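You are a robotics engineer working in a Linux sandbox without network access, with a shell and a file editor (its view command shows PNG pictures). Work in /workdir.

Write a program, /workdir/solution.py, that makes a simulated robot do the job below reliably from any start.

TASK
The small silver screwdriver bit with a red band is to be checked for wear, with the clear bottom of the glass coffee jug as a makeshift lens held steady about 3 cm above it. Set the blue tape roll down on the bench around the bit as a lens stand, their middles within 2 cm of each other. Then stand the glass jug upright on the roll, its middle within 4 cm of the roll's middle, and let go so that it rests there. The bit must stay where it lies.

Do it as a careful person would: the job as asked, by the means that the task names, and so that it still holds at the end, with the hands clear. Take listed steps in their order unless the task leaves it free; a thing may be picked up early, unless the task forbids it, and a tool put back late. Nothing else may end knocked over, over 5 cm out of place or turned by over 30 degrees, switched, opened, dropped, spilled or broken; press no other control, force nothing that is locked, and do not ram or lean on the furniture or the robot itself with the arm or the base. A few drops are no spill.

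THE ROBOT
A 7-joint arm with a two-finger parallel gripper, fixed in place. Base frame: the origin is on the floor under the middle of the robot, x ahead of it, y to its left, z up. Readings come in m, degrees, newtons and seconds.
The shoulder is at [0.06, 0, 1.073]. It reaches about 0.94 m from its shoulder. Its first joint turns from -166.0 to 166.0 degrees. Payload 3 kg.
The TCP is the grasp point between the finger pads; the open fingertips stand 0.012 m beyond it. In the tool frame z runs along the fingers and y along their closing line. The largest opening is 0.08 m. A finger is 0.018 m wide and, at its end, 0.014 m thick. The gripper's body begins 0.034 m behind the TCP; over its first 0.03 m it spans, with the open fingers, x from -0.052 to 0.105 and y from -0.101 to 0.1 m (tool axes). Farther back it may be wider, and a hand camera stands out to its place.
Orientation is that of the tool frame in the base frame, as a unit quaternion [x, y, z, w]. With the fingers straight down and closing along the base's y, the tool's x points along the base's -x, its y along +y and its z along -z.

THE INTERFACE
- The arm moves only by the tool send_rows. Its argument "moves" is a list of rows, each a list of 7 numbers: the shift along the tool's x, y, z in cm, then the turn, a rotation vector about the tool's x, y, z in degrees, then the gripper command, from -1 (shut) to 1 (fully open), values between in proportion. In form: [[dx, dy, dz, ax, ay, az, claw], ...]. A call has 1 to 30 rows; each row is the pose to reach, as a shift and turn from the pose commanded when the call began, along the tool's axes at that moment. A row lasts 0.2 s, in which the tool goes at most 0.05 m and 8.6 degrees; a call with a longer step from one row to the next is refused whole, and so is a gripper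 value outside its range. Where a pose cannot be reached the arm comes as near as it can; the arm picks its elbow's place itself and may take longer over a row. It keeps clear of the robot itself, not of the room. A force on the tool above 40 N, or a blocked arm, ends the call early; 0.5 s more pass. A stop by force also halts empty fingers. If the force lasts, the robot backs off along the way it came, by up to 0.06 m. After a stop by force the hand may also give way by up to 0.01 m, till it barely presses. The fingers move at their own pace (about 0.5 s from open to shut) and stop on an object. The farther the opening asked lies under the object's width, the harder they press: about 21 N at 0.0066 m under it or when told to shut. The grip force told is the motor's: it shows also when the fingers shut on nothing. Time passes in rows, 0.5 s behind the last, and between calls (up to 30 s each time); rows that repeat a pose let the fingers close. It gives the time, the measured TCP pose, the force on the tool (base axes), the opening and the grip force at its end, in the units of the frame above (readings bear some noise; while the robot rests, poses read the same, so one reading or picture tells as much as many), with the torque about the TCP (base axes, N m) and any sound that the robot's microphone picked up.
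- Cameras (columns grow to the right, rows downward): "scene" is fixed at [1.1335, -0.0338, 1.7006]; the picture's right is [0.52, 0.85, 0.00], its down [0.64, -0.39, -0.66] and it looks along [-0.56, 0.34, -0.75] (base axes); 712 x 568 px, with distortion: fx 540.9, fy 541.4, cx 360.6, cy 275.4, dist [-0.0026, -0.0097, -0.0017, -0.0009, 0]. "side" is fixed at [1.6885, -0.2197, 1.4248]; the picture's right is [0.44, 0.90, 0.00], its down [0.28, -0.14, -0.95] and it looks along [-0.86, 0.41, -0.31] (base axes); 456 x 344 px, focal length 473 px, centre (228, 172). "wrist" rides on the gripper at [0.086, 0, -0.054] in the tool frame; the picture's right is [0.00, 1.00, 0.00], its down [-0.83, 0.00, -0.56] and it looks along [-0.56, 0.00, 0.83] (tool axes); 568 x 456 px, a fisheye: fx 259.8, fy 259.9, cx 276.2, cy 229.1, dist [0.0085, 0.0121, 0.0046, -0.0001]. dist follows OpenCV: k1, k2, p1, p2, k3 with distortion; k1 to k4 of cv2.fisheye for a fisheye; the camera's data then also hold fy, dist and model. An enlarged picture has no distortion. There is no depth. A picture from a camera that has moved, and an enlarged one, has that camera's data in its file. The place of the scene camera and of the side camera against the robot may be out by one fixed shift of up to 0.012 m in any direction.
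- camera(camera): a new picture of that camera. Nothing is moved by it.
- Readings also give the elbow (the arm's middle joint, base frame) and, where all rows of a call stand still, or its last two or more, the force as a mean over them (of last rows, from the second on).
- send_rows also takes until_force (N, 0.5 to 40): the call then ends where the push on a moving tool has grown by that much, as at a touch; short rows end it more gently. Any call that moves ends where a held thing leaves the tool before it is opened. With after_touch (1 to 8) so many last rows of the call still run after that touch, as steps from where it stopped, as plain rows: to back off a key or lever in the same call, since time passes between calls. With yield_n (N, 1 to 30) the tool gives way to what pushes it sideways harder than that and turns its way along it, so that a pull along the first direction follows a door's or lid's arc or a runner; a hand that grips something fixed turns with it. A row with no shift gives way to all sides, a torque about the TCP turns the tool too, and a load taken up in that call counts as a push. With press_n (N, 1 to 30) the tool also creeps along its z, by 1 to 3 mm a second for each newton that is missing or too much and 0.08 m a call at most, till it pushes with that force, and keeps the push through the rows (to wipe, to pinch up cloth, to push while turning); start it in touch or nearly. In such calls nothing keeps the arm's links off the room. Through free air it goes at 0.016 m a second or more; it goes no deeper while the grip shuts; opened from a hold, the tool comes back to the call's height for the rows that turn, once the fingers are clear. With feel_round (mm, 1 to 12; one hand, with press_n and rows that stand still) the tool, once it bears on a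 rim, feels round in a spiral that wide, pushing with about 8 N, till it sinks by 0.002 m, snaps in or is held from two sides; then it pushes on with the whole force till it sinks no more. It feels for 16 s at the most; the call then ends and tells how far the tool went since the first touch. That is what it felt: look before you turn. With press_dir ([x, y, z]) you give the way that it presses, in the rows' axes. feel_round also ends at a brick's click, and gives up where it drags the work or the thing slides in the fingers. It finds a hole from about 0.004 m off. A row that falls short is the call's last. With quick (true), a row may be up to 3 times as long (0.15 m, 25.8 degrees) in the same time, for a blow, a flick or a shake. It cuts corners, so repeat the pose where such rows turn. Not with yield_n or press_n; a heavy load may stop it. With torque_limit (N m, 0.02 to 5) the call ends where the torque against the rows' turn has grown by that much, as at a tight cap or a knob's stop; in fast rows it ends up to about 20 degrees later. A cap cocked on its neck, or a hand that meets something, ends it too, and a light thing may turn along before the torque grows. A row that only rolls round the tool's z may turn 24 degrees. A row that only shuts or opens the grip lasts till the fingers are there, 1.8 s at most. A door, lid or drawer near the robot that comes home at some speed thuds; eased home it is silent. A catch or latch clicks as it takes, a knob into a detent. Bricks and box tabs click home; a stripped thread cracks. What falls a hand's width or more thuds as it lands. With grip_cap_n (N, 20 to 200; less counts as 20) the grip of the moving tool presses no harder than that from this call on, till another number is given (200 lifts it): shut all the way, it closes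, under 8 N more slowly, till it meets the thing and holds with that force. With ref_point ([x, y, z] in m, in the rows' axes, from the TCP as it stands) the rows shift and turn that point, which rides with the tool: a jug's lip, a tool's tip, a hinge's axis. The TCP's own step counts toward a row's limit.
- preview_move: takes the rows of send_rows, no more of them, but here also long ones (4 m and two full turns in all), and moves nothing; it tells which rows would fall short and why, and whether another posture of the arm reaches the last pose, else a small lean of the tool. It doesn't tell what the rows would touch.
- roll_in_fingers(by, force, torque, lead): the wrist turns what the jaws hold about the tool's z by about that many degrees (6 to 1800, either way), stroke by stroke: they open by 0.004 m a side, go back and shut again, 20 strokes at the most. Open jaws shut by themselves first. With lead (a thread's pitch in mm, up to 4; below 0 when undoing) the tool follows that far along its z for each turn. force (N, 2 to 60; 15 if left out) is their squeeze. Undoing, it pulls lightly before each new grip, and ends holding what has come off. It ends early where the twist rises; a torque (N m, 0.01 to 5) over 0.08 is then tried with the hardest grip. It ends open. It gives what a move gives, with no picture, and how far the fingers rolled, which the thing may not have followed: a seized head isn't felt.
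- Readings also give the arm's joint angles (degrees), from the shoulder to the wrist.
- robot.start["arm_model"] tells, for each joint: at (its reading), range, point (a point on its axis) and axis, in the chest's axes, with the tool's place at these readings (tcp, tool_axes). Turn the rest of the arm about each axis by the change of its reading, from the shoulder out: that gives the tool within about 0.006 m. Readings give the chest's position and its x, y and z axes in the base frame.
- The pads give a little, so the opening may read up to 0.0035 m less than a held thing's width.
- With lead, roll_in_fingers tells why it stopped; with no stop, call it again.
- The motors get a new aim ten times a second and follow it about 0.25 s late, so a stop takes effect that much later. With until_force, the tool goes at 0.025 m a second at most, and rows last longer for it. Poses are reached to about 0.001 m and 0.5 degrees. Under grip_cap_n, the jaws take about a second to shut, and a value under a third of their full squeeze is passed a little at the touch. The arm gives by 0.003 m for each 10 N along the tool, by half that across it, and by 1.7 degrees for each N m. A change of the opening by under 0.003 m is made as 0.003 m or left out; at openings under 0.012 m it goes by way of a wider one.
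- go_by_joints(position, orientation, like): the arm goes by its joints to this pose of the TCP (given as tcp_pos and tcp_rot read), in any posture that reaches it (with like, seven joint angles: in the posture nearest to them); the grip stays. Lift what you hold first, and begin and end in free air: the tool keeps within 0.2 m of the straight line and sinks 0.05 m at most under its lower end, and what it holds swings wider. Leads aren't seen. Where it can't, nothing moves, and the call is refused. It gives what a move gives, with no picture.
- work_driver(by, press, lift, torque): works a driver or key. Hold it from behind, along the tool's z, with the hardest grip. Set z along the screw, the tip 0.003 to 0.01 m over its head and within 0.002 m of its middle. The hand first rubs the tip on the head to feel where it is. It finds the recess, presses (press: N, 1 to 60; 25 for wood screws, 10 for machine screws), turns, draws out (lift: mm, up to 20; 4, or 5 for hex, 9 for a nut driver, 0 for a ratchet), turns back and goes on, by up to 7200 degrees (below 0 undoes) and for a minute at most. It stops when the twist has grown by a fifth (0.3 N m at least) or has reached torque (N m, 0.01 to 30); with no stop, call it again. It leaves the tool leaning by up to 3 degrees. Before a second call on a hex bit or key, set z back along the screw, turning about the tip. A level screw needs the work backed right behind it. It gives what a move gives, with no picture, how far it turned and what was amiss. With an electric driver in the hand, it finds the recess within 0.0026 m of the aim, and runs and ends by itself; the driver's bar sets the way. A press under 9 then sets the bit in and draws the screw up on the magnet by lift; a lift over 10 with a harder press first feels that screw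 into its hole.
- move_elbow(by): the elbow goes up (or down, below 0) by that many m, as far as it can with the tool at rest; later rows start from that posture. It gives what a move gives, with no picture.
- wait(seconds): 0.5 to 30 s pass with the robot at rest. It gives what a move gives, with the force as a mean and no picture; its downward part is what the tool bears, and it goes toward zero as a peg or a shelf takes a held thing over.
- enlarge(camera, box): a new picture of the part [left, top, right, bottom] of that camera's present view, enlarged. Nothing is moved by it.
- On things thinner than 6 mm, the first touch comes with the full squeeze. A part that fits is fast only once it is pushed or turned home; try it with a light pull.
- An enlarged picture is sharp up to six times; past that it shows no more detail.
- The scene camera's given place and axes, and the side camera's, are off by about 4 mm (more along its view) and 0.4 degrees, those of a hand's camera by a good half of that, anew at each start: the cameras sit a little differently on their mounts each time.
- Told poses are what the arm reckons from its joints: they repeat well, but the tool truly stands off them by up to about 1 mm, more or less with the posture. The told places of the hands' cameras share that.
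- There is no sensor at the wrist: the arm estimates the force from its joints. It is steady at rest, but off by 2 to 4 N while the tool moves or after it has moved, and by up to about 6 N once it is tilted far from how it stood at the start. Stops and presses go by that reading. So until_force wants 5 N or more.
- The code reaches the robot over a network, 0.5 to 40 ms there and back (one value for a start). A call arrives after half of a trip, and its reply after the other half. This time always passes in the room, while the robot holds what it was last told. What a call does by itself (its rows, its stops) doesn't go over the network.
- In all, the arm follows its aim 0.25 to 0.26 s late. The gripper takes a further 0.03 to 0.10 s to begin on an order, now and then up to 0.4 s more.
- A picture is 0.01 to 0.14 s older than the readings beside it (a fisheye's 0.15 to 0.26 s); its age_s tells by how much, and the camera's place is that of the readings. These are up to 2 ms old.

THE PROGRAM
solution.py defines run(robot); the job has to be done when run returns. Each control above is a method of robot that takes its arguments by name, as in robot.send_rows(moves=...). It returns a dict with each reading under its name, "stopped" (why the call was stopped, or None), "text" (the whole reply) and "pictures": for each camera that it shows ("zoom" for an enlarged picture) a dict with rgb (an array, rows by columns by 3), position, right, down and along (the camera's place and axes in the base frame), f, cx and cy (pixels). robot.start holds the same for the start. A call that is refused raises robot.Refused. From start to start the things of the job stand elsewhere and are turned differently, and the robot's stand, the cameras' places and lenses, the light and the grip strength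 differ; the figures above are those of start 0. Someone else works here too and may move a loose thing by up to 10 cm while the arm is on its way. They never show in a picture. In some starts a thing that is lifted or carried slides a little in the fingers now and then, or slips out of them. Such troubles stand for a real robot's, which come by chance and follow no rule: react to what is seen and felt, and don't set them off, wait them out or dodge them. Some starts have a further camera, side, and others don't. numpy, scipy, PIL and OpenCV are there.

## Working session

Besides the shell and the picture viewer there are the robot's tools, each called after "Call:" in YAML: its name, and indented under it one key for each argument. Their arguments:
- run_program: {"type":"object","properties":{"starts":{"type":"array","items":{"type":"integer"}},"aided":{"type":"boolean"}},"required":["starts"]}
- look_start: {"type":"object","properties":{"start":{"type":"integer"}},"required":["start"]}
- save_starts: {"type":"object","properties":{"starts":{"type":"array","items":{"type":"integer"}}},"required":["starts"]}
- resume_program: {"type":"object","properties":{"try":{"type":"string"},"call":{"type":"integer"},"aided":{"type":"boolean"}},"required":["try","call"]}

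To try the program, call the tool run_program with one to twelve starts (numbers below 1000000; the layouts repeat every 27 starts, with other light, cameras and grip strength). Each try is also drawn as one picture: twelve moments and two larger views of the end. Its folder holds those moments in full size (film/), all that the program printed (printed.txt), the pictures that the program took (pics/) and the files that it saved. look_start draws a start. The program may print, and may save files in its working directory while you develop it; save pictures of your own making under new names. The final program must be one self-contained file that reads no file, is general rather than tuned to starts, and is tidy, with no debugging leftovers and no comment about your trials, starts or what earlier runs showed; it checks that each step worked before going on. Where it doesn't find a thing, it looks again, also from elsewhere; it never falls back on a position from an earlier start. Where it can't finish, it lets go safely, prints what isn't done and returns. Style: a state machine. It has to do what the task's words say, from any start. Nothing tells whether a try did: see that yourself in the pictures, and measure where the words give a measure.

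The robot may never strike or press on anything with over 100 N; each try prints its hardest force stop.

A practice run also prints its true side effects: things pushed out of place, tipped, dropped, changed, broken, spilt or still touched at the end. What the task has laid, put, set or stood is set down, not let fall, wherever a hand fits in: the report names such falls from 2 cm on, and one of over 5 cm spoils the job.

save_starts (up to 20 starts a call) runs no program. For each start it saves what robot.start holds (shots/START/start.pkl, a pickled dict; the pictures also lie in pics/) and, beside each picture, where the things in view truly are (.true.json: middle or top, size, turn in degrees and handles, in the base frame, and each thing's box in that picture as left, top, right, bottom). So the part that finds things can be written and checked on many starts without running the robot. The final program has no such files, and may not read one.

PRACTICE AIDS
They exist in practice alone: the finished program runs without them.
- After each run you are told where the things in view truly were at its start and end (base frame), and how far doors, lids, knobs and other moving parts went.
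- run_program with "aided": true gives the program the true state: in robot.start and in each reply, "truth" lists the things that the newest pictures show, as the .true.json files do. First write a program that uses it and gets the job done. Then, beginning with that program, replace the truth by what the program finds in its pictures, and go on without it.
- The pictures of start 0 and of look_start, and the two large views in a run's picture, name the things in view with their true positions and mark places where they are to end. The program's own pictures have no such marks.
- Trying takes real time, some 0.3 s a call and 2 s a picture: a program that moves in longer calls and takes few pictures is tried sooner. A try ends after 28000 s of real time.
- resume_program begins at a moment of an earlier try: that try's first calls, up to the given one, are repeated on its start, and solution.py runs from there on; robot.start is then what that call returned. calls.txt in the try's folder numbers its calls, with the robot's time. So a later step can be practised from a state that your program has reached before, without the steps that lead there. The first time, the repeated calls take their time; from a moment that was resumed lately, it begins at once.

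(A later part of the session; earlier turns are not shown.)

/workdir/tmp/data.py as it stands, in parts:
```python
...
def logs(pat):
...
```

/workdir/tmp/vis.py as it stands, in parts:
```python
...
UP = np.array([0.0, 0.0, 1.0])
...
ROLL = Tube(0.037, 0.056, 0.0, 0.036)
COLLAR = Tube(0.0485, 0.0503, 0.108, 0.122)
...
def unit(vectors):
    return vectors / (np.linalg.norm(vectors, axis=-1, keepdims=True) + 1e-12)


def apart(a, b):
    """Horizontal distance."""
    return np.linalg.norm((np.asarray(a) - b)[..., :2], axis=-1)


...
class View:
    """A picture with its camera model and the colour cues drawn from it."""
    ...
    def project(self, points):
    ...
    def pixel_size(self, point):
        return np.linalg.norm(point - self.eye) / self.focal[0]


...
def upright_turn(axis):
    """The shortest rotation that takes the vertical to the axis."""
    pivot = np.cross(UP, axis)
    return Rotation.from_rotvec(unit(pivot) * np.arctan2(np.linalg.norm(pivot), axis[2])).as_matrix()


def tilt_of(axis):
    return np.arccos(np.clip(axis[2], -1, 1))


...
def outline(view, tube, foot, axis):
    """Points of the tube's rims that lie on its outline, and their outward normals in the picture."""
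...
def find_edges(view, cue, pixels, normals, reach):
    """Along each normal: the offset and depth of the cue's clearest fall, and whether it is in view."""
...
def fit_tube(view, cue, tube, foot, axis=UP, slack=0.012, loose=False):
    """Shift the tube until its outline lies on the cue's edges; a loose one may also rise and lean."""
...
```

```bash
cd /workdir && head -150 runs/005_start0/printed.txt | cut -c1-200
```

```text
      find_bit err[-6 13 -3] fit 0.84 sh 1.00 tilt 0.0
      find_bit err[8 -1 -3] fit 0.60 sh 1.00 tilt 0.0
      find_bit None
      find_roll err[-6 13 0] fit 1.00 sh 1.00 tilt 0.0
      find_roll err[8 2 0] fit 1.00 sh 1.00 tilt 0.0
      find_roll err[-0 5 0] fit 0.92 sh 1.00 tilt 0.0
      find_jug err[-2 9 -0] fit 0.88 sh 1.00 tilt 0.0 herr 1
      find_jug None
      find_jug err[-5 4 -0] fit 0.93 sh 1.00 tilt 0.0 herr -1
  #1  12.4 /locate/look_down_on/travel/move tcp[736 396 211] w80.1 F[-1  1  0]  | roll[601 499 0] jug[914 153 0] bit[741 383 3] 
  #2 pic {'camera': 'wrist'} inspect_bit/locate/look_down_on
      find_bit err[-1 -1 -3] fit 1.00 sh 1.00 tilt 0.0
      find_roll err[0 -1 0] fit 0.97 sh 0.89 tilt 0.0
      find_plate_edge 45.3 deg gap 52.8
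  #3  14.4 /locate/look_down_on/travel/move tcp[600 498 209] w80.1 F[-1 -1  1]  | roll[601 499 0] jug[914 153 0] bit[741 383 3] 
  #4 pic {'camera': 'wrist'} aim_at_roll/locate/look_down_on
      find_roll err[2 -1 0] fit 0.91 sh 1.00 tilt 0.0
      plan_errand tilt 0 heading 3 side 135 handle None
  #5  15.8 grip/travel/move                 tcp[569 531 211] w48.0 F[-3  1  1]  | roll[601 499 0] jug[914 153 0] bit[741 383 3] 
  #6  17.3 grip/travel/move                 tcp[570 530 64] w48.0 F[-1  0  0]  | roll[552 484 0] jug[914 153 0] bit[741 383 3] 
  #7 pic {'camera': 'wrist'} grip
      fit_tube err[34 6 0] fit 0.03 sh 0.94 tilt 0.0
grip: the tape roll is not where it was
  #8  18.5 recover/free_hand/let_go/jaws    tcp[570 530 65] w48.0 F[-2  0  0]  | roll[552 484 0] jug[914 153 0] bit[741 383 3] 
  #9  19.4 cover/free_hand/let_go/rise/move tcp[570 530 109] w48.0 F[-2  1  0]  | roll[552 484 0] jug[914 153 0] bit[741 383 3] 
  #10  20.8 te/look_down_on/travel/rise/move tcp[570 529 210] w80.1 F[0 0 1]  | roll[552 484 0] jug[914 153 0] bit[741 383 3] 
  #11  23.0 /locate/look_down_on/travel/move tcp[741 382 209] w80.1 F[-1  0  1]  | roll[552 484 0] jug[914 153 0] bit[741 383 3] 
  #12 pic {'camera': 'wrist'} inspect_bit/locate/look_down_on
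      find_bit err[-1 -0 -3] fit 1.00 sh 1.00 tilt 0.0
      find_roll None
  #13  25.1 /locate/look_down_on/travel/move tcp[603 499 210] w80.1 F[ 0 -2  0]  | roll[552 484 0] jug[914 153 0] bit[741 383 3] 
  #14 pic {'camera': 'wrist'} aim_at_roll/locate/look_down_on
      find_roll err[-0 -2 0] fit 0.99 sh 1.00 tilt 0.0
      plan_errand tilt 0 heading 1 side 135 handle None
  #15  26.4 grip/travel/move                 tcp[518 514 210] w48.0 F[-1  0  0]  | roll[552 484 0] jug[914 153 0] bit[741 383 3] 
  #16  27.9 grip/travel/move                 tcp[519 515 64] w48.0 F[ 0  1 -2]  | roll[552 484 0] jug[914 153 0] bit[741 383 3] 
  #17 pic {'camera': 'wrist'} grip
      fit_tube err[1 -2 0] fit 0.99 sh 0.91 tilt 0.0
  #18  28.9 grip/move                        tcp[519 516 66] w48.0 F[-1  0  0]  | roll[552 484 0] jug[914 153 0] bit[741 383 3] 
  #19  31.4 grip/lower                       tcp[519 515 21] w48.0 F[-3  0  1]  | roll[552 484 0] jug[914 153 0] bit[741 383 3] 
  #20  33.1 grip/jaws                        tcp[519 515 21] w22.5 F[-3  0  2]  | roll[551 485 0] jug[914 153 0] bit[741 383 3] 
  #21 pic {'camera': 'wrist'} grip
      fit_loosely err[1 -1 1] fit 0.97 sh 0.65 tilt 1.5
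  #22  34.7 carry/bring/move                 tcp[519 515 56] w22.5 F[-2  0 -2]  | roll[551 484 35] jug[914 153 0] bit[741 383 3] 
  #23 pic {'camera': 'wrist'} carry/watch_firm/watch
      fit_loosely err[2 -1 1] fit 0.97 sh 0.65 tilt 1.0
      slide [-0 -0 -0] lean 0.2 foot err [2 -1 0]
  #24  37.0 carry/bring/move                 tcp[616 457 56] w22.2 F[-2  2 -2]  | roll[648 426 35] jug[914 153 0] bit[741 383 3] 
  #25 pic {'camera': 'wrist'} carry/watch_firm/watch
      fit_loosely err[1 -1 1] fit 1.00 sh 0.65 tilt 0.9
      slide [-0 -0 -0] lean 0.4 foot err [1 -2 0]
  #26  39.1 carry/bring/move                 tcp[699 408 55] w22.2 F[-2  1 -2]  | roll[731 377 34] jug[914 153 0] bit[741 383 3] 
  #27 pic {'camera': 'wrist'} set_down/watch
      fit_loosely err[1 -1 1] fit 1.00 sh 0.65 tilt 0.9
      slide [-1 -0 0] lean 0.8 foot err [1 -2 0]
  #28  42.7 set_down/set_down/lower          tcp[699 408 21] w22.2 F[-1  0  0] stopped in row 14: the force on the tool changed by as much  | roll[731 377 0] jug[914 153 0] bit[741 383 3] 
  #29  44.0 set_down/let_go/jaws             tcp[699 408 21] w48.3 F[-1  0  0]  | roll[731 377 0] jug[914 153 0] bit[741 383 3] 
  #30  44.9 set_down/let_go/rise/move        tcp[700 407 65] w48.3 F[-2 -1  1]  | roll[731 377 0] jug[914 153 0] bit[741 383 3] 
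  #31  46.4 te/look_down_on/travel/rise/move tcp[700 408 209] w80.1 F[-1  0 -1]  | roll[731 377 0] jug[914 153 0] bit[741 383 3] 
  #32  47.7 /locate/look_down_on/travel/move tcp[740 383 211] w80.1 F[-2 -1 -1]  | roll[731 377 0] jug[914 153 0] bit[741 383 3] 
  #33 pic {'camera': 'wrist'} inspect_bit/locate/look_down_on
      find_bit err[-1 -1 -3] fit 1.00 sh 1.00 tilt 0.0
      find_roll err[1 -2 0] fit 0.94 sh 1.00 tilt 0.0
  #34  50.2 /locate/look_down_on/travel/move tcp[840 144 209] w80.1 F[-2  1  0]  | roll[731 377 0] jug[914 153 0] bit[741 383 3] 
  #35 pic {'camera': 'wrist'} aim_at_jug/locate/look_down_on
      find_jug err[3 -1 -0] fit 0.79 sh 1.00 tilt 0.0 herr -1
      plan_errand tilt 28 heading 5 side 105 handle 158
  #36  51.8 grip/travel/move                 tcp[894 196 211] w42.0 F[-2  0  0]  | roll[731 377 0] jug[914 153 0] bit[741 383 3] 
  #37  52.9 grip/travel/move                 tcp[904 199 170] w42.0 F[-2  0  2]  | roll[731 377 0] jug[914 153 0] bit[741 383 3] 
  #38 pic {'camera': 'wrist'} grip
      fit_tube err[-1 -3 -0] fit 0.50 sh 1.00 tilt 0.0
grip: the glass jug is not where it was
  #39  54.0 recover/free_hand/let_go/jaws    tcp[904 199 169] w42.0 F[-2  0  2]  | roll[731 377 0] jug[914 153 0] bit[741 383 3] 
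  #40  55.0 cover/free_hand/let_go/rise/move tcp[894 197 220] w42.0 F[0 0 0]  | roll[731 377 0] jug[914 153 0] bit[741 383 3] 
  #41  57.3 t_stack/look_down_on/travel/move tcp[732 375 271] w80.1 F[-1 -1  0]  | roll[731 377 0] jug[914 153 0] bit[741 383 3] 
  #42 pic {'camera': 'wrist'} inspect_stack/look_down_on
      find_jug None
  #43  59.1 t_stack/look_down_on/travel/move tcp[732 376 271] w80.1 F[-3  0 -1]  | roll[731 377 0] jug[914 153 0] bit[741 383 3] 
  #44 pic {'camera': 'wrist'} inspect_stack/look_down_on
      find_jug None
  #45  61.0 /locate/look_down_on/travel/move tcp[740 383 210] w80.1 F[-2 -1  0]  | roll[731 377 0] jug[914 153 0] bit[741 383 3] 
  #46 pic {'camera': 'wrist'} inspect_bit/locate/look_down_on
      find_bit err[-2 -0 -3] fit 1.00 sh 1.00 tilt 0.0
      find_roll err[1 -1 0] fit 0.96 sh 1.00 tilt 0.0
  #47  63.5 /locate/look_down_on/travel/move tcp[843 138 211] w80.1 F[-3  1  1]  | roll[731 377 0] jug[914 153 0] bit[741 383 3] 
  #48 pic {'camera': 'wrist'} aim_at_jug/locate/look_down_on
      find_jug err[2 -1 -0] fit 0.83 sh 1.00 tilt 0.0 herr -1
      plan_errand tilt 24 heading -25 side -105 handle 158
  #49  65.4 grip/travel/move                 tcp[893 104 210] w42.0 F[-2  0  0]  | roll[731 377 0] jug[914 153 0] bit[741 383 3] 
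  #50  66.3 grip/travel/move                 tcp[904 105 170] w42.0 F[-2  0  0]  | roll[731 377 0] jug[914 153 0] bit[741 383 3] 
  #51 pic {'camera': 'wrist'} grip
      fit_tube err[-1 1 -0] fit 0.46 sh 1.00 tilt 0.0
grip: the glass jug is not where it was
  #52  67.5 recover/free_hand/let_go/jaws    tcp[904 105 170] w42.0 F[-2  0  0]  | roll[731 377 0] jug[914 153 0] bit[741 383 3] 
  #53  68.4 cover/free_hand/let_go/rise/move tcp[894 103 221] w42.0 F[-1 -1  0]  | roll[731 377 0] jug[914 153 0] bit[741 383 3] 
  #54  71.1 t_stack/look_down_on/travel/move tcp[733 377 271] w80.1 F[-1 -2  0]  | roll[731 377 0] jug[914 153 0] bit[741 383 3] 
  #55 pic {'camera': 'wrist'} inspect_stack/look_down_on
      find_jug None
  #56  73.2 t_stack/look_down_on/travel/move tcp[732 376 270] w80.1 F[-1  0  0]  | roll[731 377 0] jug[914 153 0] bit[741 383 3] 
  #57 pic {'camera': 'wrist'} inspect_stack/look_down_on
      find_jug None
  #58  75.0 /locate/look_down_on/travel/move tcp[739 383 210] w80.1 F[-1  1  1]  | roll[731 377 0] jug[914 153 0] bit[741 383 3] 
  #59 pic {'camera': 'wrist'} inspect_bit/locate/look_down_on
      find_bit err[-2 1 -3] fit 1.00 sh 1.00 tilt 0.0
      find_roll err[1 -0 0] fit 0.94 sh 1.00 tilt 0.0
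  #60  77.5 /locate/look_down_on/travel/move tcp[842 139 210] w80.1 F[-1  0  1]  | roll[731 377 0] jug[914 153 0] bit[741 383 3] 
  #61 pic {'camera': 'wrist'} aim_at_jug/locate/look_down_on
      find_jug err[2 -1 -0] fit 0.80 sh 1.00 tilt 0.0 herr -1
      plan_errand tilt 24 heading -30 side -110 handle 158
  #62  79.7 grip/travel/move                 tcp[890 105 210] w42.0 F[-2  0  1]  | roll[731 377 0] jug[914 153 0] bit[741 383 3] 
  #63  80.6 grip/travel/move                 tcp[899 106 170] w42.0 F[-2  0  1]  | roll[731 377 0] jug[914 153 0] bit[741 383 3] 
  #64 pic {'camera': 'wrist'} grip
      fit_tube err[-2 1 -0] fit 0.48 sh 1.00 tilt 0.0
grip: the glass jug is not where it was
  #65  81.8 recover/free_hand/let_go/jaws    tcp[899 106 170] w42.0 F[-2 -1  0]  | roll[731 377 0] jug[914 153 0] bit[741 383 3] 
  #66  82.7 cover/free_hand/let_go/rise/move tcp[890 104 220] w42.0 F[-2  0  1]  | roll[731 377 0] jug[914 153 0] bit[741 383 3] 
  #67  85.4 t_stack/look_down_on/travel/move tcp[732 377 270] w80.1 F[-3  0 -1]  | roll[731 377 0] jug[914 153 0] bit[741 383 3] 
  #68 pic {'camera': 'wrist'} inspect_stack/look_down_on
      find_jug None
  #69  87.3 t_stack/look_down_on/travel/move tcp[732 377 270] w80.1 F[-2 -1  0]  | roll[731 377 0] jug[914 153 0] bit[741 383 3] 
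  #70 pic {'camera': 'wrist'} inspect_stack/look_down_on
      find_jug None
  #71  89.2 /locate/look_down_on/travel/move tcp[739 384 210] w80.1 F[-1  2  0]  | roll[731 377 0] jug[914 153 0] bit[741 383 3] 
  #72 pic {'camera': 'wrist'} inspect_bit/locate/look_down_on
      find_bit err[-2 -1 -3] fit 1.00 sh 1.00 tilt 0.0
      find_roll err[0 -2 0] fit 0.98 sh 1.00 tilt 0.0
  #73  91.7 /locate/look_down_on/travel/move tcp[842 138 210] w80.1 F[-2  0  1]  | roll[731 377 0] jug[914 153 0] bit[741 383 3] 
  #74 pic {'camera': 'wrist'} aim_at_jug/locate/look_down_on
      find_jug err[2 -1 -0] fit 0.80 sh 1.00 tilt 0.0 herr -1
      plan_errand tilt 24 heading -30 side -110 handle 158
  #75  93.9 grip/travel/move                 tcp[890 105 210] w42.0 F[-3  0  1]  | roll[731 377 0] jug[914 153 0] bit[741 383 3] 
  #76  94.8 grip/travel/move                 tcp[899 107 170] w42.0 F[-1  0  1]  | roll[731 377 0] jug[914 153 0] bit[741 383 3] 
  #77 pic {'camera': 'wrist'} grip
      fit_tube err[-1 2 -0] fit 0.27 sh 1.00 tilt 0.0
grip: the glass jug is not where it was
  #78  96.0 recover/free_hand/let_go/jaws    tcp[899 107 170] w42.0 F[0 0 2]  | roll[731 377 0] jug[914 153 0] bit[741 383 3] 
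  #79  96.9 cover/free_hand/let_go/rise/move tcp[890 105 220] w42.0 F[-2  0  2]  | roll[731 377 0] jug[914 153 0] bit[741 383 3] 
  #80  99.6 t_stack/look_down_on/travel/move tcp[731 375 272] w80.1 F[-2  1  0]  | roll[731 377 0] jug[914 153 0] bit[741 383 3] 
  #81 pic {'camera': 'wrist'} inspect_stack/look_down_on
      find_jug None
  #82 101.5 t_stack/look_down_on/travel/move tcp[732 376 269] w80.1 F[-3  0  1]  | roll[731 377 0] jug[914 153 0] bit[741 383 3] 
  #83 pic {'camera': 'wrist'} inspect_stack/look_down_on
      find_jug None
  #84 103.4 /locate/look_down_on/travel/move tcp[738 382 210] w80.1 F[-3  0  0]  | roll[731 377 0] jug[914 153 0] bit[741 383 3] 
  #85 pic {'camera': 'wrist'} inspect_bit/locate/look_down_on
      find_bit err[-1 -0 -3] fit 1.00 sh 1.00 tilt 0.0
      find_roll err[2 -1 0] fit 0.96 sh 1.00 tilt 0.0
  #86 106.0 /locate/look_down_on/travel/move tcp[843 139 210] w80.1 F[-2  0 -1]  | roll[731 377 0] jug[914 153 0] bit[741 383 3] 
  #87 pic {'camera': 'wrist'} aim_at_jug/locate/look_down_on
      find_jug err[1 1 -0] fit 0.88 sh 1.00 tilt 0.0 herr -1
```

```bash
cd /workdir && cut -c1-200 runs/005_start1/printed.txt | head -130
```

```text
      find_bit err[-4 -0 -3] fit 1.00 sh 1.00 tilt 0.0
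      find_bit err[-3 0 -3] fit 1.00 sh 1.00 tilt 0.0
      find_bit None
      find_roll err[-0 -0 0] fit 0.98 sh 1.00 tilt 0.0
      find_roll err[-0 1 0] fit 0.94 sh 1.00 tilt 0.0
      find_roll err[6 -6 0] fit 1.00 sh 1.00 tilt 0.0
      find_jug err[-4 -2 -0] fit 0.96 sh 1.00 tilt 0.0 herr -1
      find_jug err[-3 -0 -0] fit 0.97 sh 1.00 tilt 0.0 herr -3
      find_jug None
  #1  10.8 /locate/look_down_on/travel/move tcp[676 271 210] w80.0 F[-1 -2 -1]  | roll[522 472 0] jug[872 106 0] bit[680 272 3] 
  #2 pic {'camera': 'wrist'} inspect_bit/locate/look_down_on
      find_bit err[-2 0 -3] fit 1.00 sh 1.00 tilt 0.0
      find_roll err[-1 -1 0] fit 0.78 sh 0.62 tilt 0.0
      find_plate_edge 44.9 deg gap 124.8
  #3  13.3 /locate/look_down_on/travel/move tcp[519 472 210] w80.0 F[ 1 -2  1]  | roll[522 472 0] jug[872 106 0] bit[680 272 3] 
  #4 pic {'camera': 'wrist'} aim_at_roll/locate/look_down_on
      find_roll err[-1 2 0] fit 0.71 sh 1.00 tilt 0.0
      plan_errand tilt 0 heading -1 side 135 handle None
  #5  14.6 grip/travel/move                 tcp[488 505 210] w48.0 F[-1  0  2]  | roll[522 472 0] jug[872 106 0] bit[680 272 3] 
  #6  16.1 grip/travel/move                 tcp[488 508 65] w48.0 F[0 1 1]  | roll[522 472 0] jug[872 106 0] bit[680 272 3] 
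  #7 pic {'camera': 'wrist'} grip
      fit_tube err[-2 1 0] fit 0.59 sh 0.92 tilt 0.0
grip: the tape roll is not where it was
  #8  17.2 recover/free_hand/let_go/jaws    tcp[488 508 66] w48.0 F[0 1 1]  | roll[522 472 0] jug[872 106 0] bit[680 272 3] 
  #9  18.1 cover/free_hand/let_go/rise/move tcp[488 507 109] w48.0 F[-2  2 -1]  | roll[522 472 0] jug[872 106 0] bit[680 272 3] 
  #10  19.5 te/look_down_on/travel/rise/move tcp[488 507 210] w80.0 F[-1  0 -2]  | roll[522 472 0] jug[872 106 0] bit[680 272 3] 
  #11  22.2 /locate/look_down_on/travel/move tcp[678 272 209] w80.0 F[-2  0 -1]  | roll[522 472 0] jug[872 106 0] bit[680 272 3] 
  #12 pic {'camera': 'wrist'} inspect_bit/locate/look_down_on
      find_bit err[-2 -1 -3] fit 1.00 sh 1.00 tilt 0.0
      find_roll err[-1 -1 0] fit 0.70 sh 0.62 tilt 0.0
  #13  24.6 /locate/look_down_on/travel/move tcp[521 471 210] w80.0 F[0 0 0]  | roll[522 472 0] jug[872 106 0] bit[680 272 3] 
  #14 pic {'camera': 'wrist'} aim_at_roll/locate/look_down_on
      find_roll err[-0 2 0] fit 0.76 sh 1.00 tilt 0.0
      plan_errand tilt 0 heading -1 side 135 handle None
  #15  25.9 grip/travel/move                 tcp[489 506 210] w48.0 F[-1  0  0]  | roll[522 472 0] jug[872 106 0] bit[680 272 3] 
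  #16  27.4 grip/travel/move                 tcp[488 507 65] w48.0 F[0 1 0]  | roll[522 472 0] jug[872 106 0] bit[680 272 3] 
  #17 pic {'camera': 'wrist'} grip
      fit_tube err[-3 -1 0] fit 0.45 sh 0.92 tilt 0.0
grip: the tape roll is not where it was
  #18  28.6 recover/free_hand/let_go/jaws    tcp[489 507 65] w48.0 F[0 1 1]  | roll[522 472 0] jug[872 106 0] bit[680 272 3] 
  #19  29.5 cover/free_hand/let_go/rise/move tcp[488 507 109] w48.0 F[-1  0  0]  | roll[522 472 0] jug[872 106 0] bit[680 272 3] 
  #20  30.9 te/look_down_on/travel/rise/move tcp[488 507 209] w80.0 F[ 0 -1 -1]  | roll[522 472 0] jug[872 106 0] bit[680 272 3] 
  #21  33.6 /locate/look_down_on/travel/move tcp[679 271 209] w80.0 F[-1  0  0]  | roll[522 472 0] jug[872 106 0] bit[680 272 3] 
  #22 pic {'camera': 'wrist'} inspect_bit/locate/look_down_on
      find_bit err[-3 -1 -3] fit 1.00 sh 1.00 tilt 0.0
      find_roll err[-1 -1 0] fit 0.70 sh 0.64 tilt 0.0
  #23  36.0 /locate/look_down_on/travel/move tcp[521 472 209] w80.0 F[-1  1 -2]  | roll[522 472 0] jug[872 106 0] bit[680 272 3] 
  #24 pic {'camera': 'wrist'} aim_at_roll/locate/look_down_on
      find_roll err[-1 1 0] fit 0.74 sh 1.00 tilt 0.0
      plan_errand tilt 0 heading -1 side 135 handle None
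  #25  37.1 grip/travel/move                 tcp[488 505 210] w48.0 F[ 0 -1 -1]  | roll[522 472 0] jug[872 106 0] bit[680 272 3] 
  #26  38.6 grip/travel/move                 tcp[489 506 64] w48.0 F[-1 -1  1]  | roll[522 472 0] jug[872 106 0] bit[680 272 3] 
  #27 pic {'camera': 'wrist'} grip
      fit_tube err[-4 -1 0] fit 0.44 sh 0.92 tilt 0.0
grip: the tape roll is not where it was
  #28  39.8 recover/free_hand/let_go/jaws    tcp[489 506 64] w48.0 F[-1 -1  1]  | roll[522 472 0] jug[872 106 0] bit[680 272 3] 
  #29  40.7 cover/free_hand/let_go/rise/move tcp[488 506 108] w48.0 F[-2  0 -1]  | roll[522 472 0] jug[872 106 0] bit[680 272 3] 
  #30  42.0 te/look_down_on/travel/rise/move tcp[488 507 210] w80.0 F[-2  0 -2]  | roll[522 472 0] jug[872 106 0] bit[680 272 3] 
  #31  44.8 /locate/look_down_on/travel/move tcp[677 271 210] w80.0 F[0 1 0]  | roll[522 472 0] jug[872 106 0] bit[680 272 3] 
  #32 pic {'camera': 'wrist'} inspect_bit/locate/look_down_on
      find_bit err[-2 -0 -3] fit 1.00 sh 1.00 tilt 0.0
      find_roll err[-1 -0 0] fit 0.79 sh 0.62 tilt 0.0
  #33  47.2 /locate/look_down_on/travel/move tcp[520 472 210] w80.0 F[-1 -2 -1]  | roll[522 472 0] jug[872 106 0] bit[680 272 3] 
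  #34 pic {'camera': 'wrist'} aim_at_roll/locate/look_down_on
      find_roll err[-0 1 0] fit 0.73 sh 1.00 tilt 0.0
      plan_errand tilt 0 heading -1 side 135 handle None
  #35  48.4 grip/travel/move                 tcp[489 504 210] w48.0 F[-1 -1 -1]  | roll[522 472 0] jug[872 106 0] bit[680 272 3] 
  #36  49.9 grip/travel/move                 tcp[488 507 65] w48.0 F[-1  0  1]  | roll[522 472 0] jug[872 106 0] bit[680 272 3] 
  #37 pic {'camera': 'wrist'} grip
      fit_tube err[-2 -1 0] fit 0.47 sh 0.92 tilt 0.0
grip: the tape roll is not where it was
  #38  51.1 recover/free_hand/let_go/jaws    tcp[488 507 65] w48.0 F[-1  0  1]  | roll[522 472 0] jug[872 106 0] bit[680 272 3] 
  #39  52.1 cover/free_hand/let_go/rise/move tcp[488 507 109] w48.0 F[-1  1 -1]  | roll[522 472 0] jug[872 106 0] bit[680 272 3] 
  #40  53.5 te/look_down_on/travel/rise/move tcp[488 507 210] w80.0 F[-1  1  0]  | roll[522 472 0] jug[872 106 0] bit[680 272 3] 
  #41  56.2 /locate/look_down_on/travel/move tcp[679 272 211] w80.0 F[-2  2 -1]  | roll[522 472 0] jug[872 106 0] bit[680 272 3] 
  #42 pic {'camera': 'wrist'} inspect_bit/locate/look_down_on
      find_bit err[-2 -1 -3] fit 1.00 sh 1.00 tilt 0.0
      find_roll err[-2 -1 0] fit 0.72 sh 0.61 tilt 0.0
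  #43  58.9 /locate/look_down_on/travel/move tcp[521 472 211] w80.0 F[ 2  1 -2]  | roll[522 472 0] jug[872 106 0] bit[680 272 3] 
  #44 pic {'camera': 'wrist'} aim_at_roll/locate/look_down_on
      find_roll err[1 1 0] fit 0.78 sh 1.00 tilt 0.0
      plan_errand tilt 0 heading -1 side 135 handle None
  #45  60.1 grip/travel/move                 tcp[490 505 211] w48.0 F[ 0 -2  0]  | roll[522 472 0] jug[872 106 0] bit[680 272 3] 
  #46  61.6 grip/travel/move                 tcp[491 507 65] w48.0 F[ 0 -1 -1]  | roll[522 472 0] jug[872 106 0] bit[680 272 3] 
  #47 pic {'camera': 'wrist'} grip
      fit_tube err[-2 -1 0] fit 0.50 sh 0.92 tilt 0.0
grip: the tape roll is not where it was
  #48  62.8 recover/free_hand/let_go/jaws    tcp[490 507 64] w48.0 F[ 0  0 -1]  | roll[522 472 0] jug[872 106 0] bit[680 272 3] 
  #49  63.7 cover/free_hand/let_go/rise/move tcp[490 507 109] w48.0 F[-2  1 -1]  | roll[522 472 0] jug[872 106 0] bit[680 272 3] 
  #50  65.0 te/look_down_on/travel/rise/move tcp[490 507 210] w80.0 F[ 0 -1 -2]  | roll[522 472 0] jug[872 106 0] bit[680 272 3] 
  #51  67.7 /locate/look_down_on/travel/move tcp[678 271 210] w80.0 F[-1  2  1]  | roll[522 472 0] jug[872 106 0] bit[680 272 3] 
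  #52 pic {'camera': 'wrist'} inspect_bit/locate/look_down_on
      find_bit err[-2 -1 -3] fit 1.00 sh 1.00 tilt 0.0
      find_roll err[1 -3 0] fit 0.72 sh 0.63 tilt 0.0
  #53  70.2 /locate/look_down_on/travel/move tcp[523 469 209] w80.0 F[ 0 -1 -2]  | roll[522 472 0] jug[872 106 0] bit[680 272 3] 
  #54 pic {'camera': 'wrist'} aim_at_roll/locate/look_down_on
      find_roll err[-1 1 0] fit 0.72 sh 1.00 tilt 0.0
      plan_errand tilt 0 heading -1 side 135 handle None
  #55  71.2 grip/travel/move                 tcp[488 505 211] w48.0 F[0 0 0]  | roll[522 472 0] jug[872 106 0] bit[680 272 3] 
  #56  72.8 grip/travel/move                 tcp[487 506 64] w48.0 F[-1 -1  1]  | roll[522 472 0] jug[872 106 0] bit[680 272 3] 
  #57 pic {'camera': 'wrist'} grip
      fit_tube err[-3 -0 0] fit 0.45 sh 0.92 tilt 0.0
grip: the tape roll is not where it was
  #58  73.9 recover/free_hand/let_go/jaws    tcp[487 506 64] w48.0 F[-1 -1  1]  | roll[522 472 0] jug[872 106 0] bit[680 272 3] 
  #59  74.8 cover/free_hand/let_go/rise/move tcp[487 506 108] w48.0 F[-2  1 -1]  | roll[522 472 0] jug[872 106 0] bit[680 272 3] 
  #60  76.2 te/look_down_on/travel/rise/move tcp[487 507 210] w80.0 F[-2  1 -2]  | roll[522 472 0] jug[872 106 0] bit[680 272 3] 
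  #61  78.9 /locate/look_down_on/travel/move tcp[678 271 211] w80.0 F[-1  0 -2]  | roll[522 472 0] jug[872 106 0] bit[680 272 3] 
  #62 pic {'camera': 'wrist'} inspect_bit/locate/look_down_on
      find_bit err[-1 -1 -3] fit 1.00 sh 1.00 tilt 0.0
      find_roll err[-1 -1 0] fit 0.71 sh 0.63 tilt 0.0
  #63  81.3 /locate/look_down_on/travel/move tcp[521 471 209] w80.0 F[ 1 -1  0]  | roll[522 472 0] jug[872 106 0] bit[680 272 3] 
  #64 pic {'camera': 'wrist'} aim_at_roll/locate/look_down_on
      find_roll err[-1 1 0] fit 0.73 sh 1.00 tilt 0.0
      plan_errand tilt 0 heading -1 side 135 handle None
  #65  82.5 grip/travel/move                 tcp[488 505 211] w48.0 F[ 0 -1  0]  | roll[522 472 0] jug[872 106 0] bit[680 272 3] 
  #66  84.0 grip/travel/move                 tcp[488 507 65] w48.0 F[0 1 0]  | roll[522 472 0] jug[872 106 0] bit[680 272 3] 
  #67 pic {'camera': 'wrist'} grip
      fit_tube err[-0 0 0] fit 0.64 sh 0.92 tilt 0.0
  #68  85.0 grip/move                        tcp[489 506 65] w48.0 F[-1  1  0]  | roll[522 472 0] jug[872 106 0] bit[680 272 3] 
  #69  87.3 grip/lower                       tcp[489 505 21] w48.0 F[0 0 1]  | roll[522 472 0] jug[872 106 0] bit[680 272 3] 
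  #70  88.7 grip/jaws                        tcp[489 505 21] w21.6 F[0 0 1]  | roll[519 474 0] jug[872 106 0] bit[680 272 3] 
  #71 pic {'camera': 'wrist'} grip
      fit_loosely err[2 1 -5] fit 0.95 sh 0.70 tilt 0.8
  #72  90.3 carry/bring/move                 tcp[489 505 56] w21.5 F[ 0  0 -2]  | roll[519 474 35] jug[872 106 0] bit[680 272 3] 
  #73 pic {'camera': 'wrist'} carry/watch_firm/watch
      fit_loosely err[2 2 -5] fit 0.95 sh 0.69 tilt 1.0
      slide [-0 0 -0] lean 0.3 foot err [2 1 -0]
  #74  93.1 carry/bring/move                 tcp[588 377 57] w21.5 F[-1  0 -2]  | roll[619 347 36] jug[872 106 0] bit[680 272 3] 
  #75 pic {'camera': 'wrist'} carry/watch_firm/watch
      fit_loosely err[2 1 -4] fit 0.97 sh 0.70 tilt 1.3
```

```bash
cd /workdir && cat > tmp/ov.py <<'EOF'
import sys; sys.path.insert(0,'tmp')
from vis import *; from data import *
import data
def overlay(v,p,cue,tube,s,scale=2):
    im=cv2.resize(p['rgb'],None,fx=scale,fy=scale,interpolation=cv2.INTER_CUBIC)
    pts,nr=outline(v,tube,s.foot,s.axis); px=v.project(pts)
    allowed=max(1.5,0.0012/v.pixel_size(s.foot+s.axis*(tube.low+tube.high)/2))
    o,f,sh=find_edges(v,cue,px,nr,2*allowed+1)
    for q,oo,ff,ss in zip(px,o,f,sh):
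        c=(128,128,128) if not ss else (0,255,0) if abs(oo)<=allowed and ff>.12 else (255,255,0) if ff>.12 else (255,0,0)
        cv2.circle(im,tuple(((q+.5)*scale).astype(int)),2,c,-1)
    return im
if __name__=='__main__':
    pat=sys.argv[1]; kind=sys.argv[2]; idx=set(map(int,sys.argv[3:])); ims=[]
    for name,p,h,t in logs(pat):
        if int(name.split()[1]) not in idx: continue
        v=View(p,h); cue,tube=(v.dark,COLLAR) if kind=='jug' else (v.blue,ROLL)
        s=fit_tube(v,cue,tube,t[kind],loose=True); s0=fit_tube(v,cue,tube,t[kind])
        print(name,np.round((s.foot-t[kind])*1000),round(s.fit,2),round(s0.fit,2),np.degrees(tilt_of(s.axis)).round(1))
        ims.append(overlay(v,p,cue,tube,s))
    while len(ims)%2: ims.append(ims[0]*0)
    cv2.imwrite('tmp/m.png',np.vstack([np.hstack(ims[i:i+2]) for i in range(0,len(ims),2)])[...,::-1])
EOF
python3 tmp/ov.py runs/005_start0 jug 38 77 165 175
```

```text
005_start0 38 grip wrist [-2. -2.  2.] 0.89 0.5 0.7
005_start0 77 grip wrist [-2.  1.  4.] 0.88 0.27 0.8
005_start0 165 grip wrist [-1.  3.  5.] 0.78 0.41 0.4
005_start0 175 aim_at_jug/locate/look_down_on wrist [ 1. -2.  3.] 0.82 0.56 1.8
```

View /workdir/tmp/m.png

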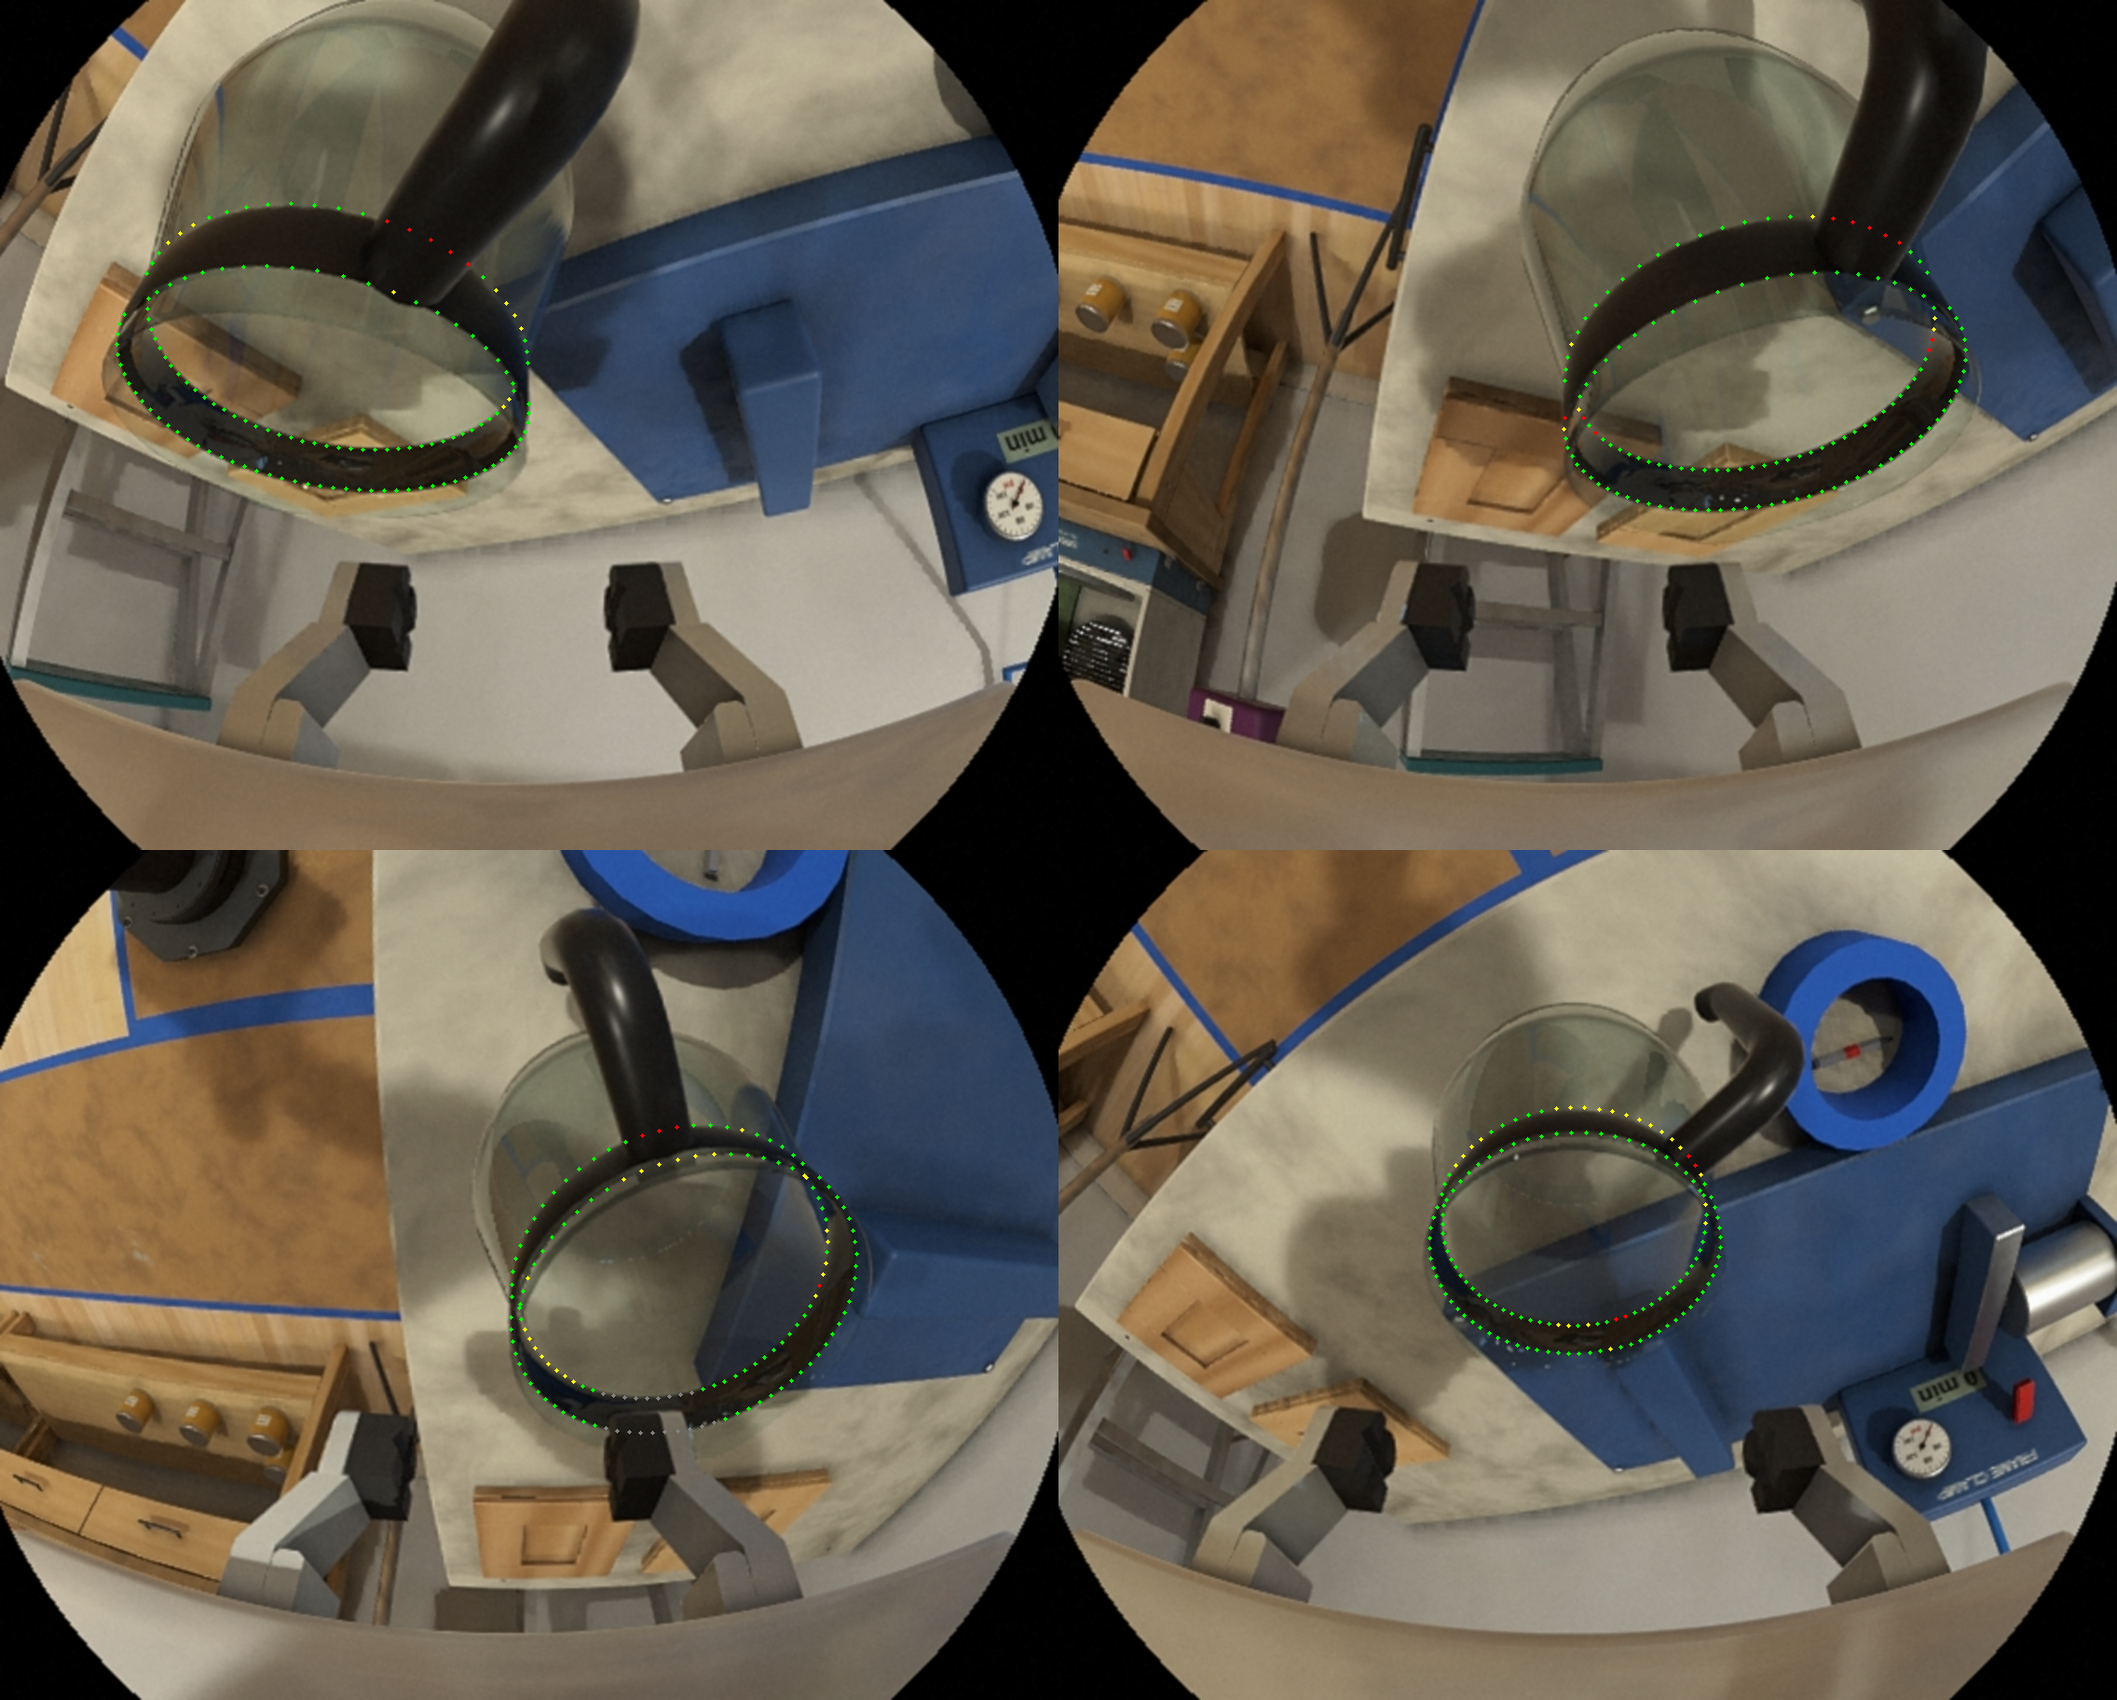

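```bash
cd /workdir && cat > tmp/cal2.py <<'EOF'
import sys; sys.path.insert(0,'tmp')
from vis import *; from data import *
from scipy.optimize import least_squares
import copy
obs=[]
for name,p,h,t in logs('runs/00[345]_*'):
    if 'wrist' not in name: continue
    s=name.split()[0].split('_')[1]; v=None
    for k,tube in(('roll',ROLL),('jug',COLLAR)):
        if t.get(k+'tilt',9)>0: continue
        if apart(t[k],h[0])>.16: continue
        v=v or View(p,h); cue=v.blue if k=='roll' else v.dark
        f=fit_tube(v,cue,tube,t[k],loose=True)
        if f.fit<.7 or f.shown<.5: continue
        pts,nr=outline(v,tube,f.foot,f.axis); px=v.project(pts)
        o,fa,sh=find_edges(v,cue,px,nr,5); m=sh&(fa>.3)
        loc=(pts-f.foot)@upright_turn(f.axis); r=np.hypot(loc[:,0],loc[:,1])
        v2=copy.copy(v); v2.rgb=v2.blue=v2.red=v2.dark=v2.open=None
        obs.append(dict(s=s,k=k,v=v2,foot=t[k],sp=unit(loc*[1,1,0])[m],out=(r>(tube.inner+tube.outer)/2)[m],hi=(loc[:,2]>(tube.low+tube.high)/2)[m],px=(px+o[:,None]*nr)[m],nr=nr[m],R=h[1]))
print(len(obs)); S=sorted({o['s'] for o in obs})
def res(x):
    out=[]
    for o in obs:
        b=x[16+6*S.index(o['s']):][:6]; P=x[:8] if o['k']=='roll' else x[8:16]
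        i=2*o['out']+o['hi']; r=P[i]; z=P[4+i]
        v=copy.copy(o['v']); v.eye=v.eye+o['R']@b[:3]; v.axes=v.axes@Rotation.from_rotvec(o['R']@b[3:]).as_matrix().T
        out.append(((v.project(o['foot']+o['sp']*r[:,None]+UP*z[:,None])-o['px'])*o['nr']).sum(1))
    return np.r_[np.concatenate(out),(x[:16]-x0[:16])*1000]
f=lambda T:[T.inner,T.inner,T.outer,T.outer,T.low,T.high,T.low,T.high]
x0=np.r_[f(ROLL),f(COLLAR),np.zeros(6*len(S))]
r=least_squares(res,x0,loss='soft_l1',f_scale=1,x_scale=.001)
print((r.x[:16]*1000).round(2).reshape(4,4))
for i,s in enumerate(S): b=r.x[16+6*i:][:6]; print(s,(b[:3]*1000).round(1),np.degrees(b[3:]).round(2))
print(np.median(abs(r.fun)))
EOF
time python3 tmp/cal2.py
```

```text
202
[[ 38.09  37.07  55.53  55.72]
 [ -4.33  31.55  -4.74  31.23]
 [ 49.47  49.48  49.81  50.18]
 [104.46 119.13 104.87 119.66]]
start0 [-1.2  0.8  5.1] [-0.12  0.38  0.1 ]
start1 [-0.2  0.7  0.4] [0.2  0.17 0.11]
start15 [-1.  -2.   4.4] [ 0.22 -0.28 -0.2 ]
start2 [ 1.5 -4.   2.9] [-0.27  0.23 -0.32]
start3 [0.1 1.7 3.5] [0.55 0.15 0.2 ]
0.7568767901827942
real	0m13.566s
user	0m14.276s
sys	0m0.586s
```

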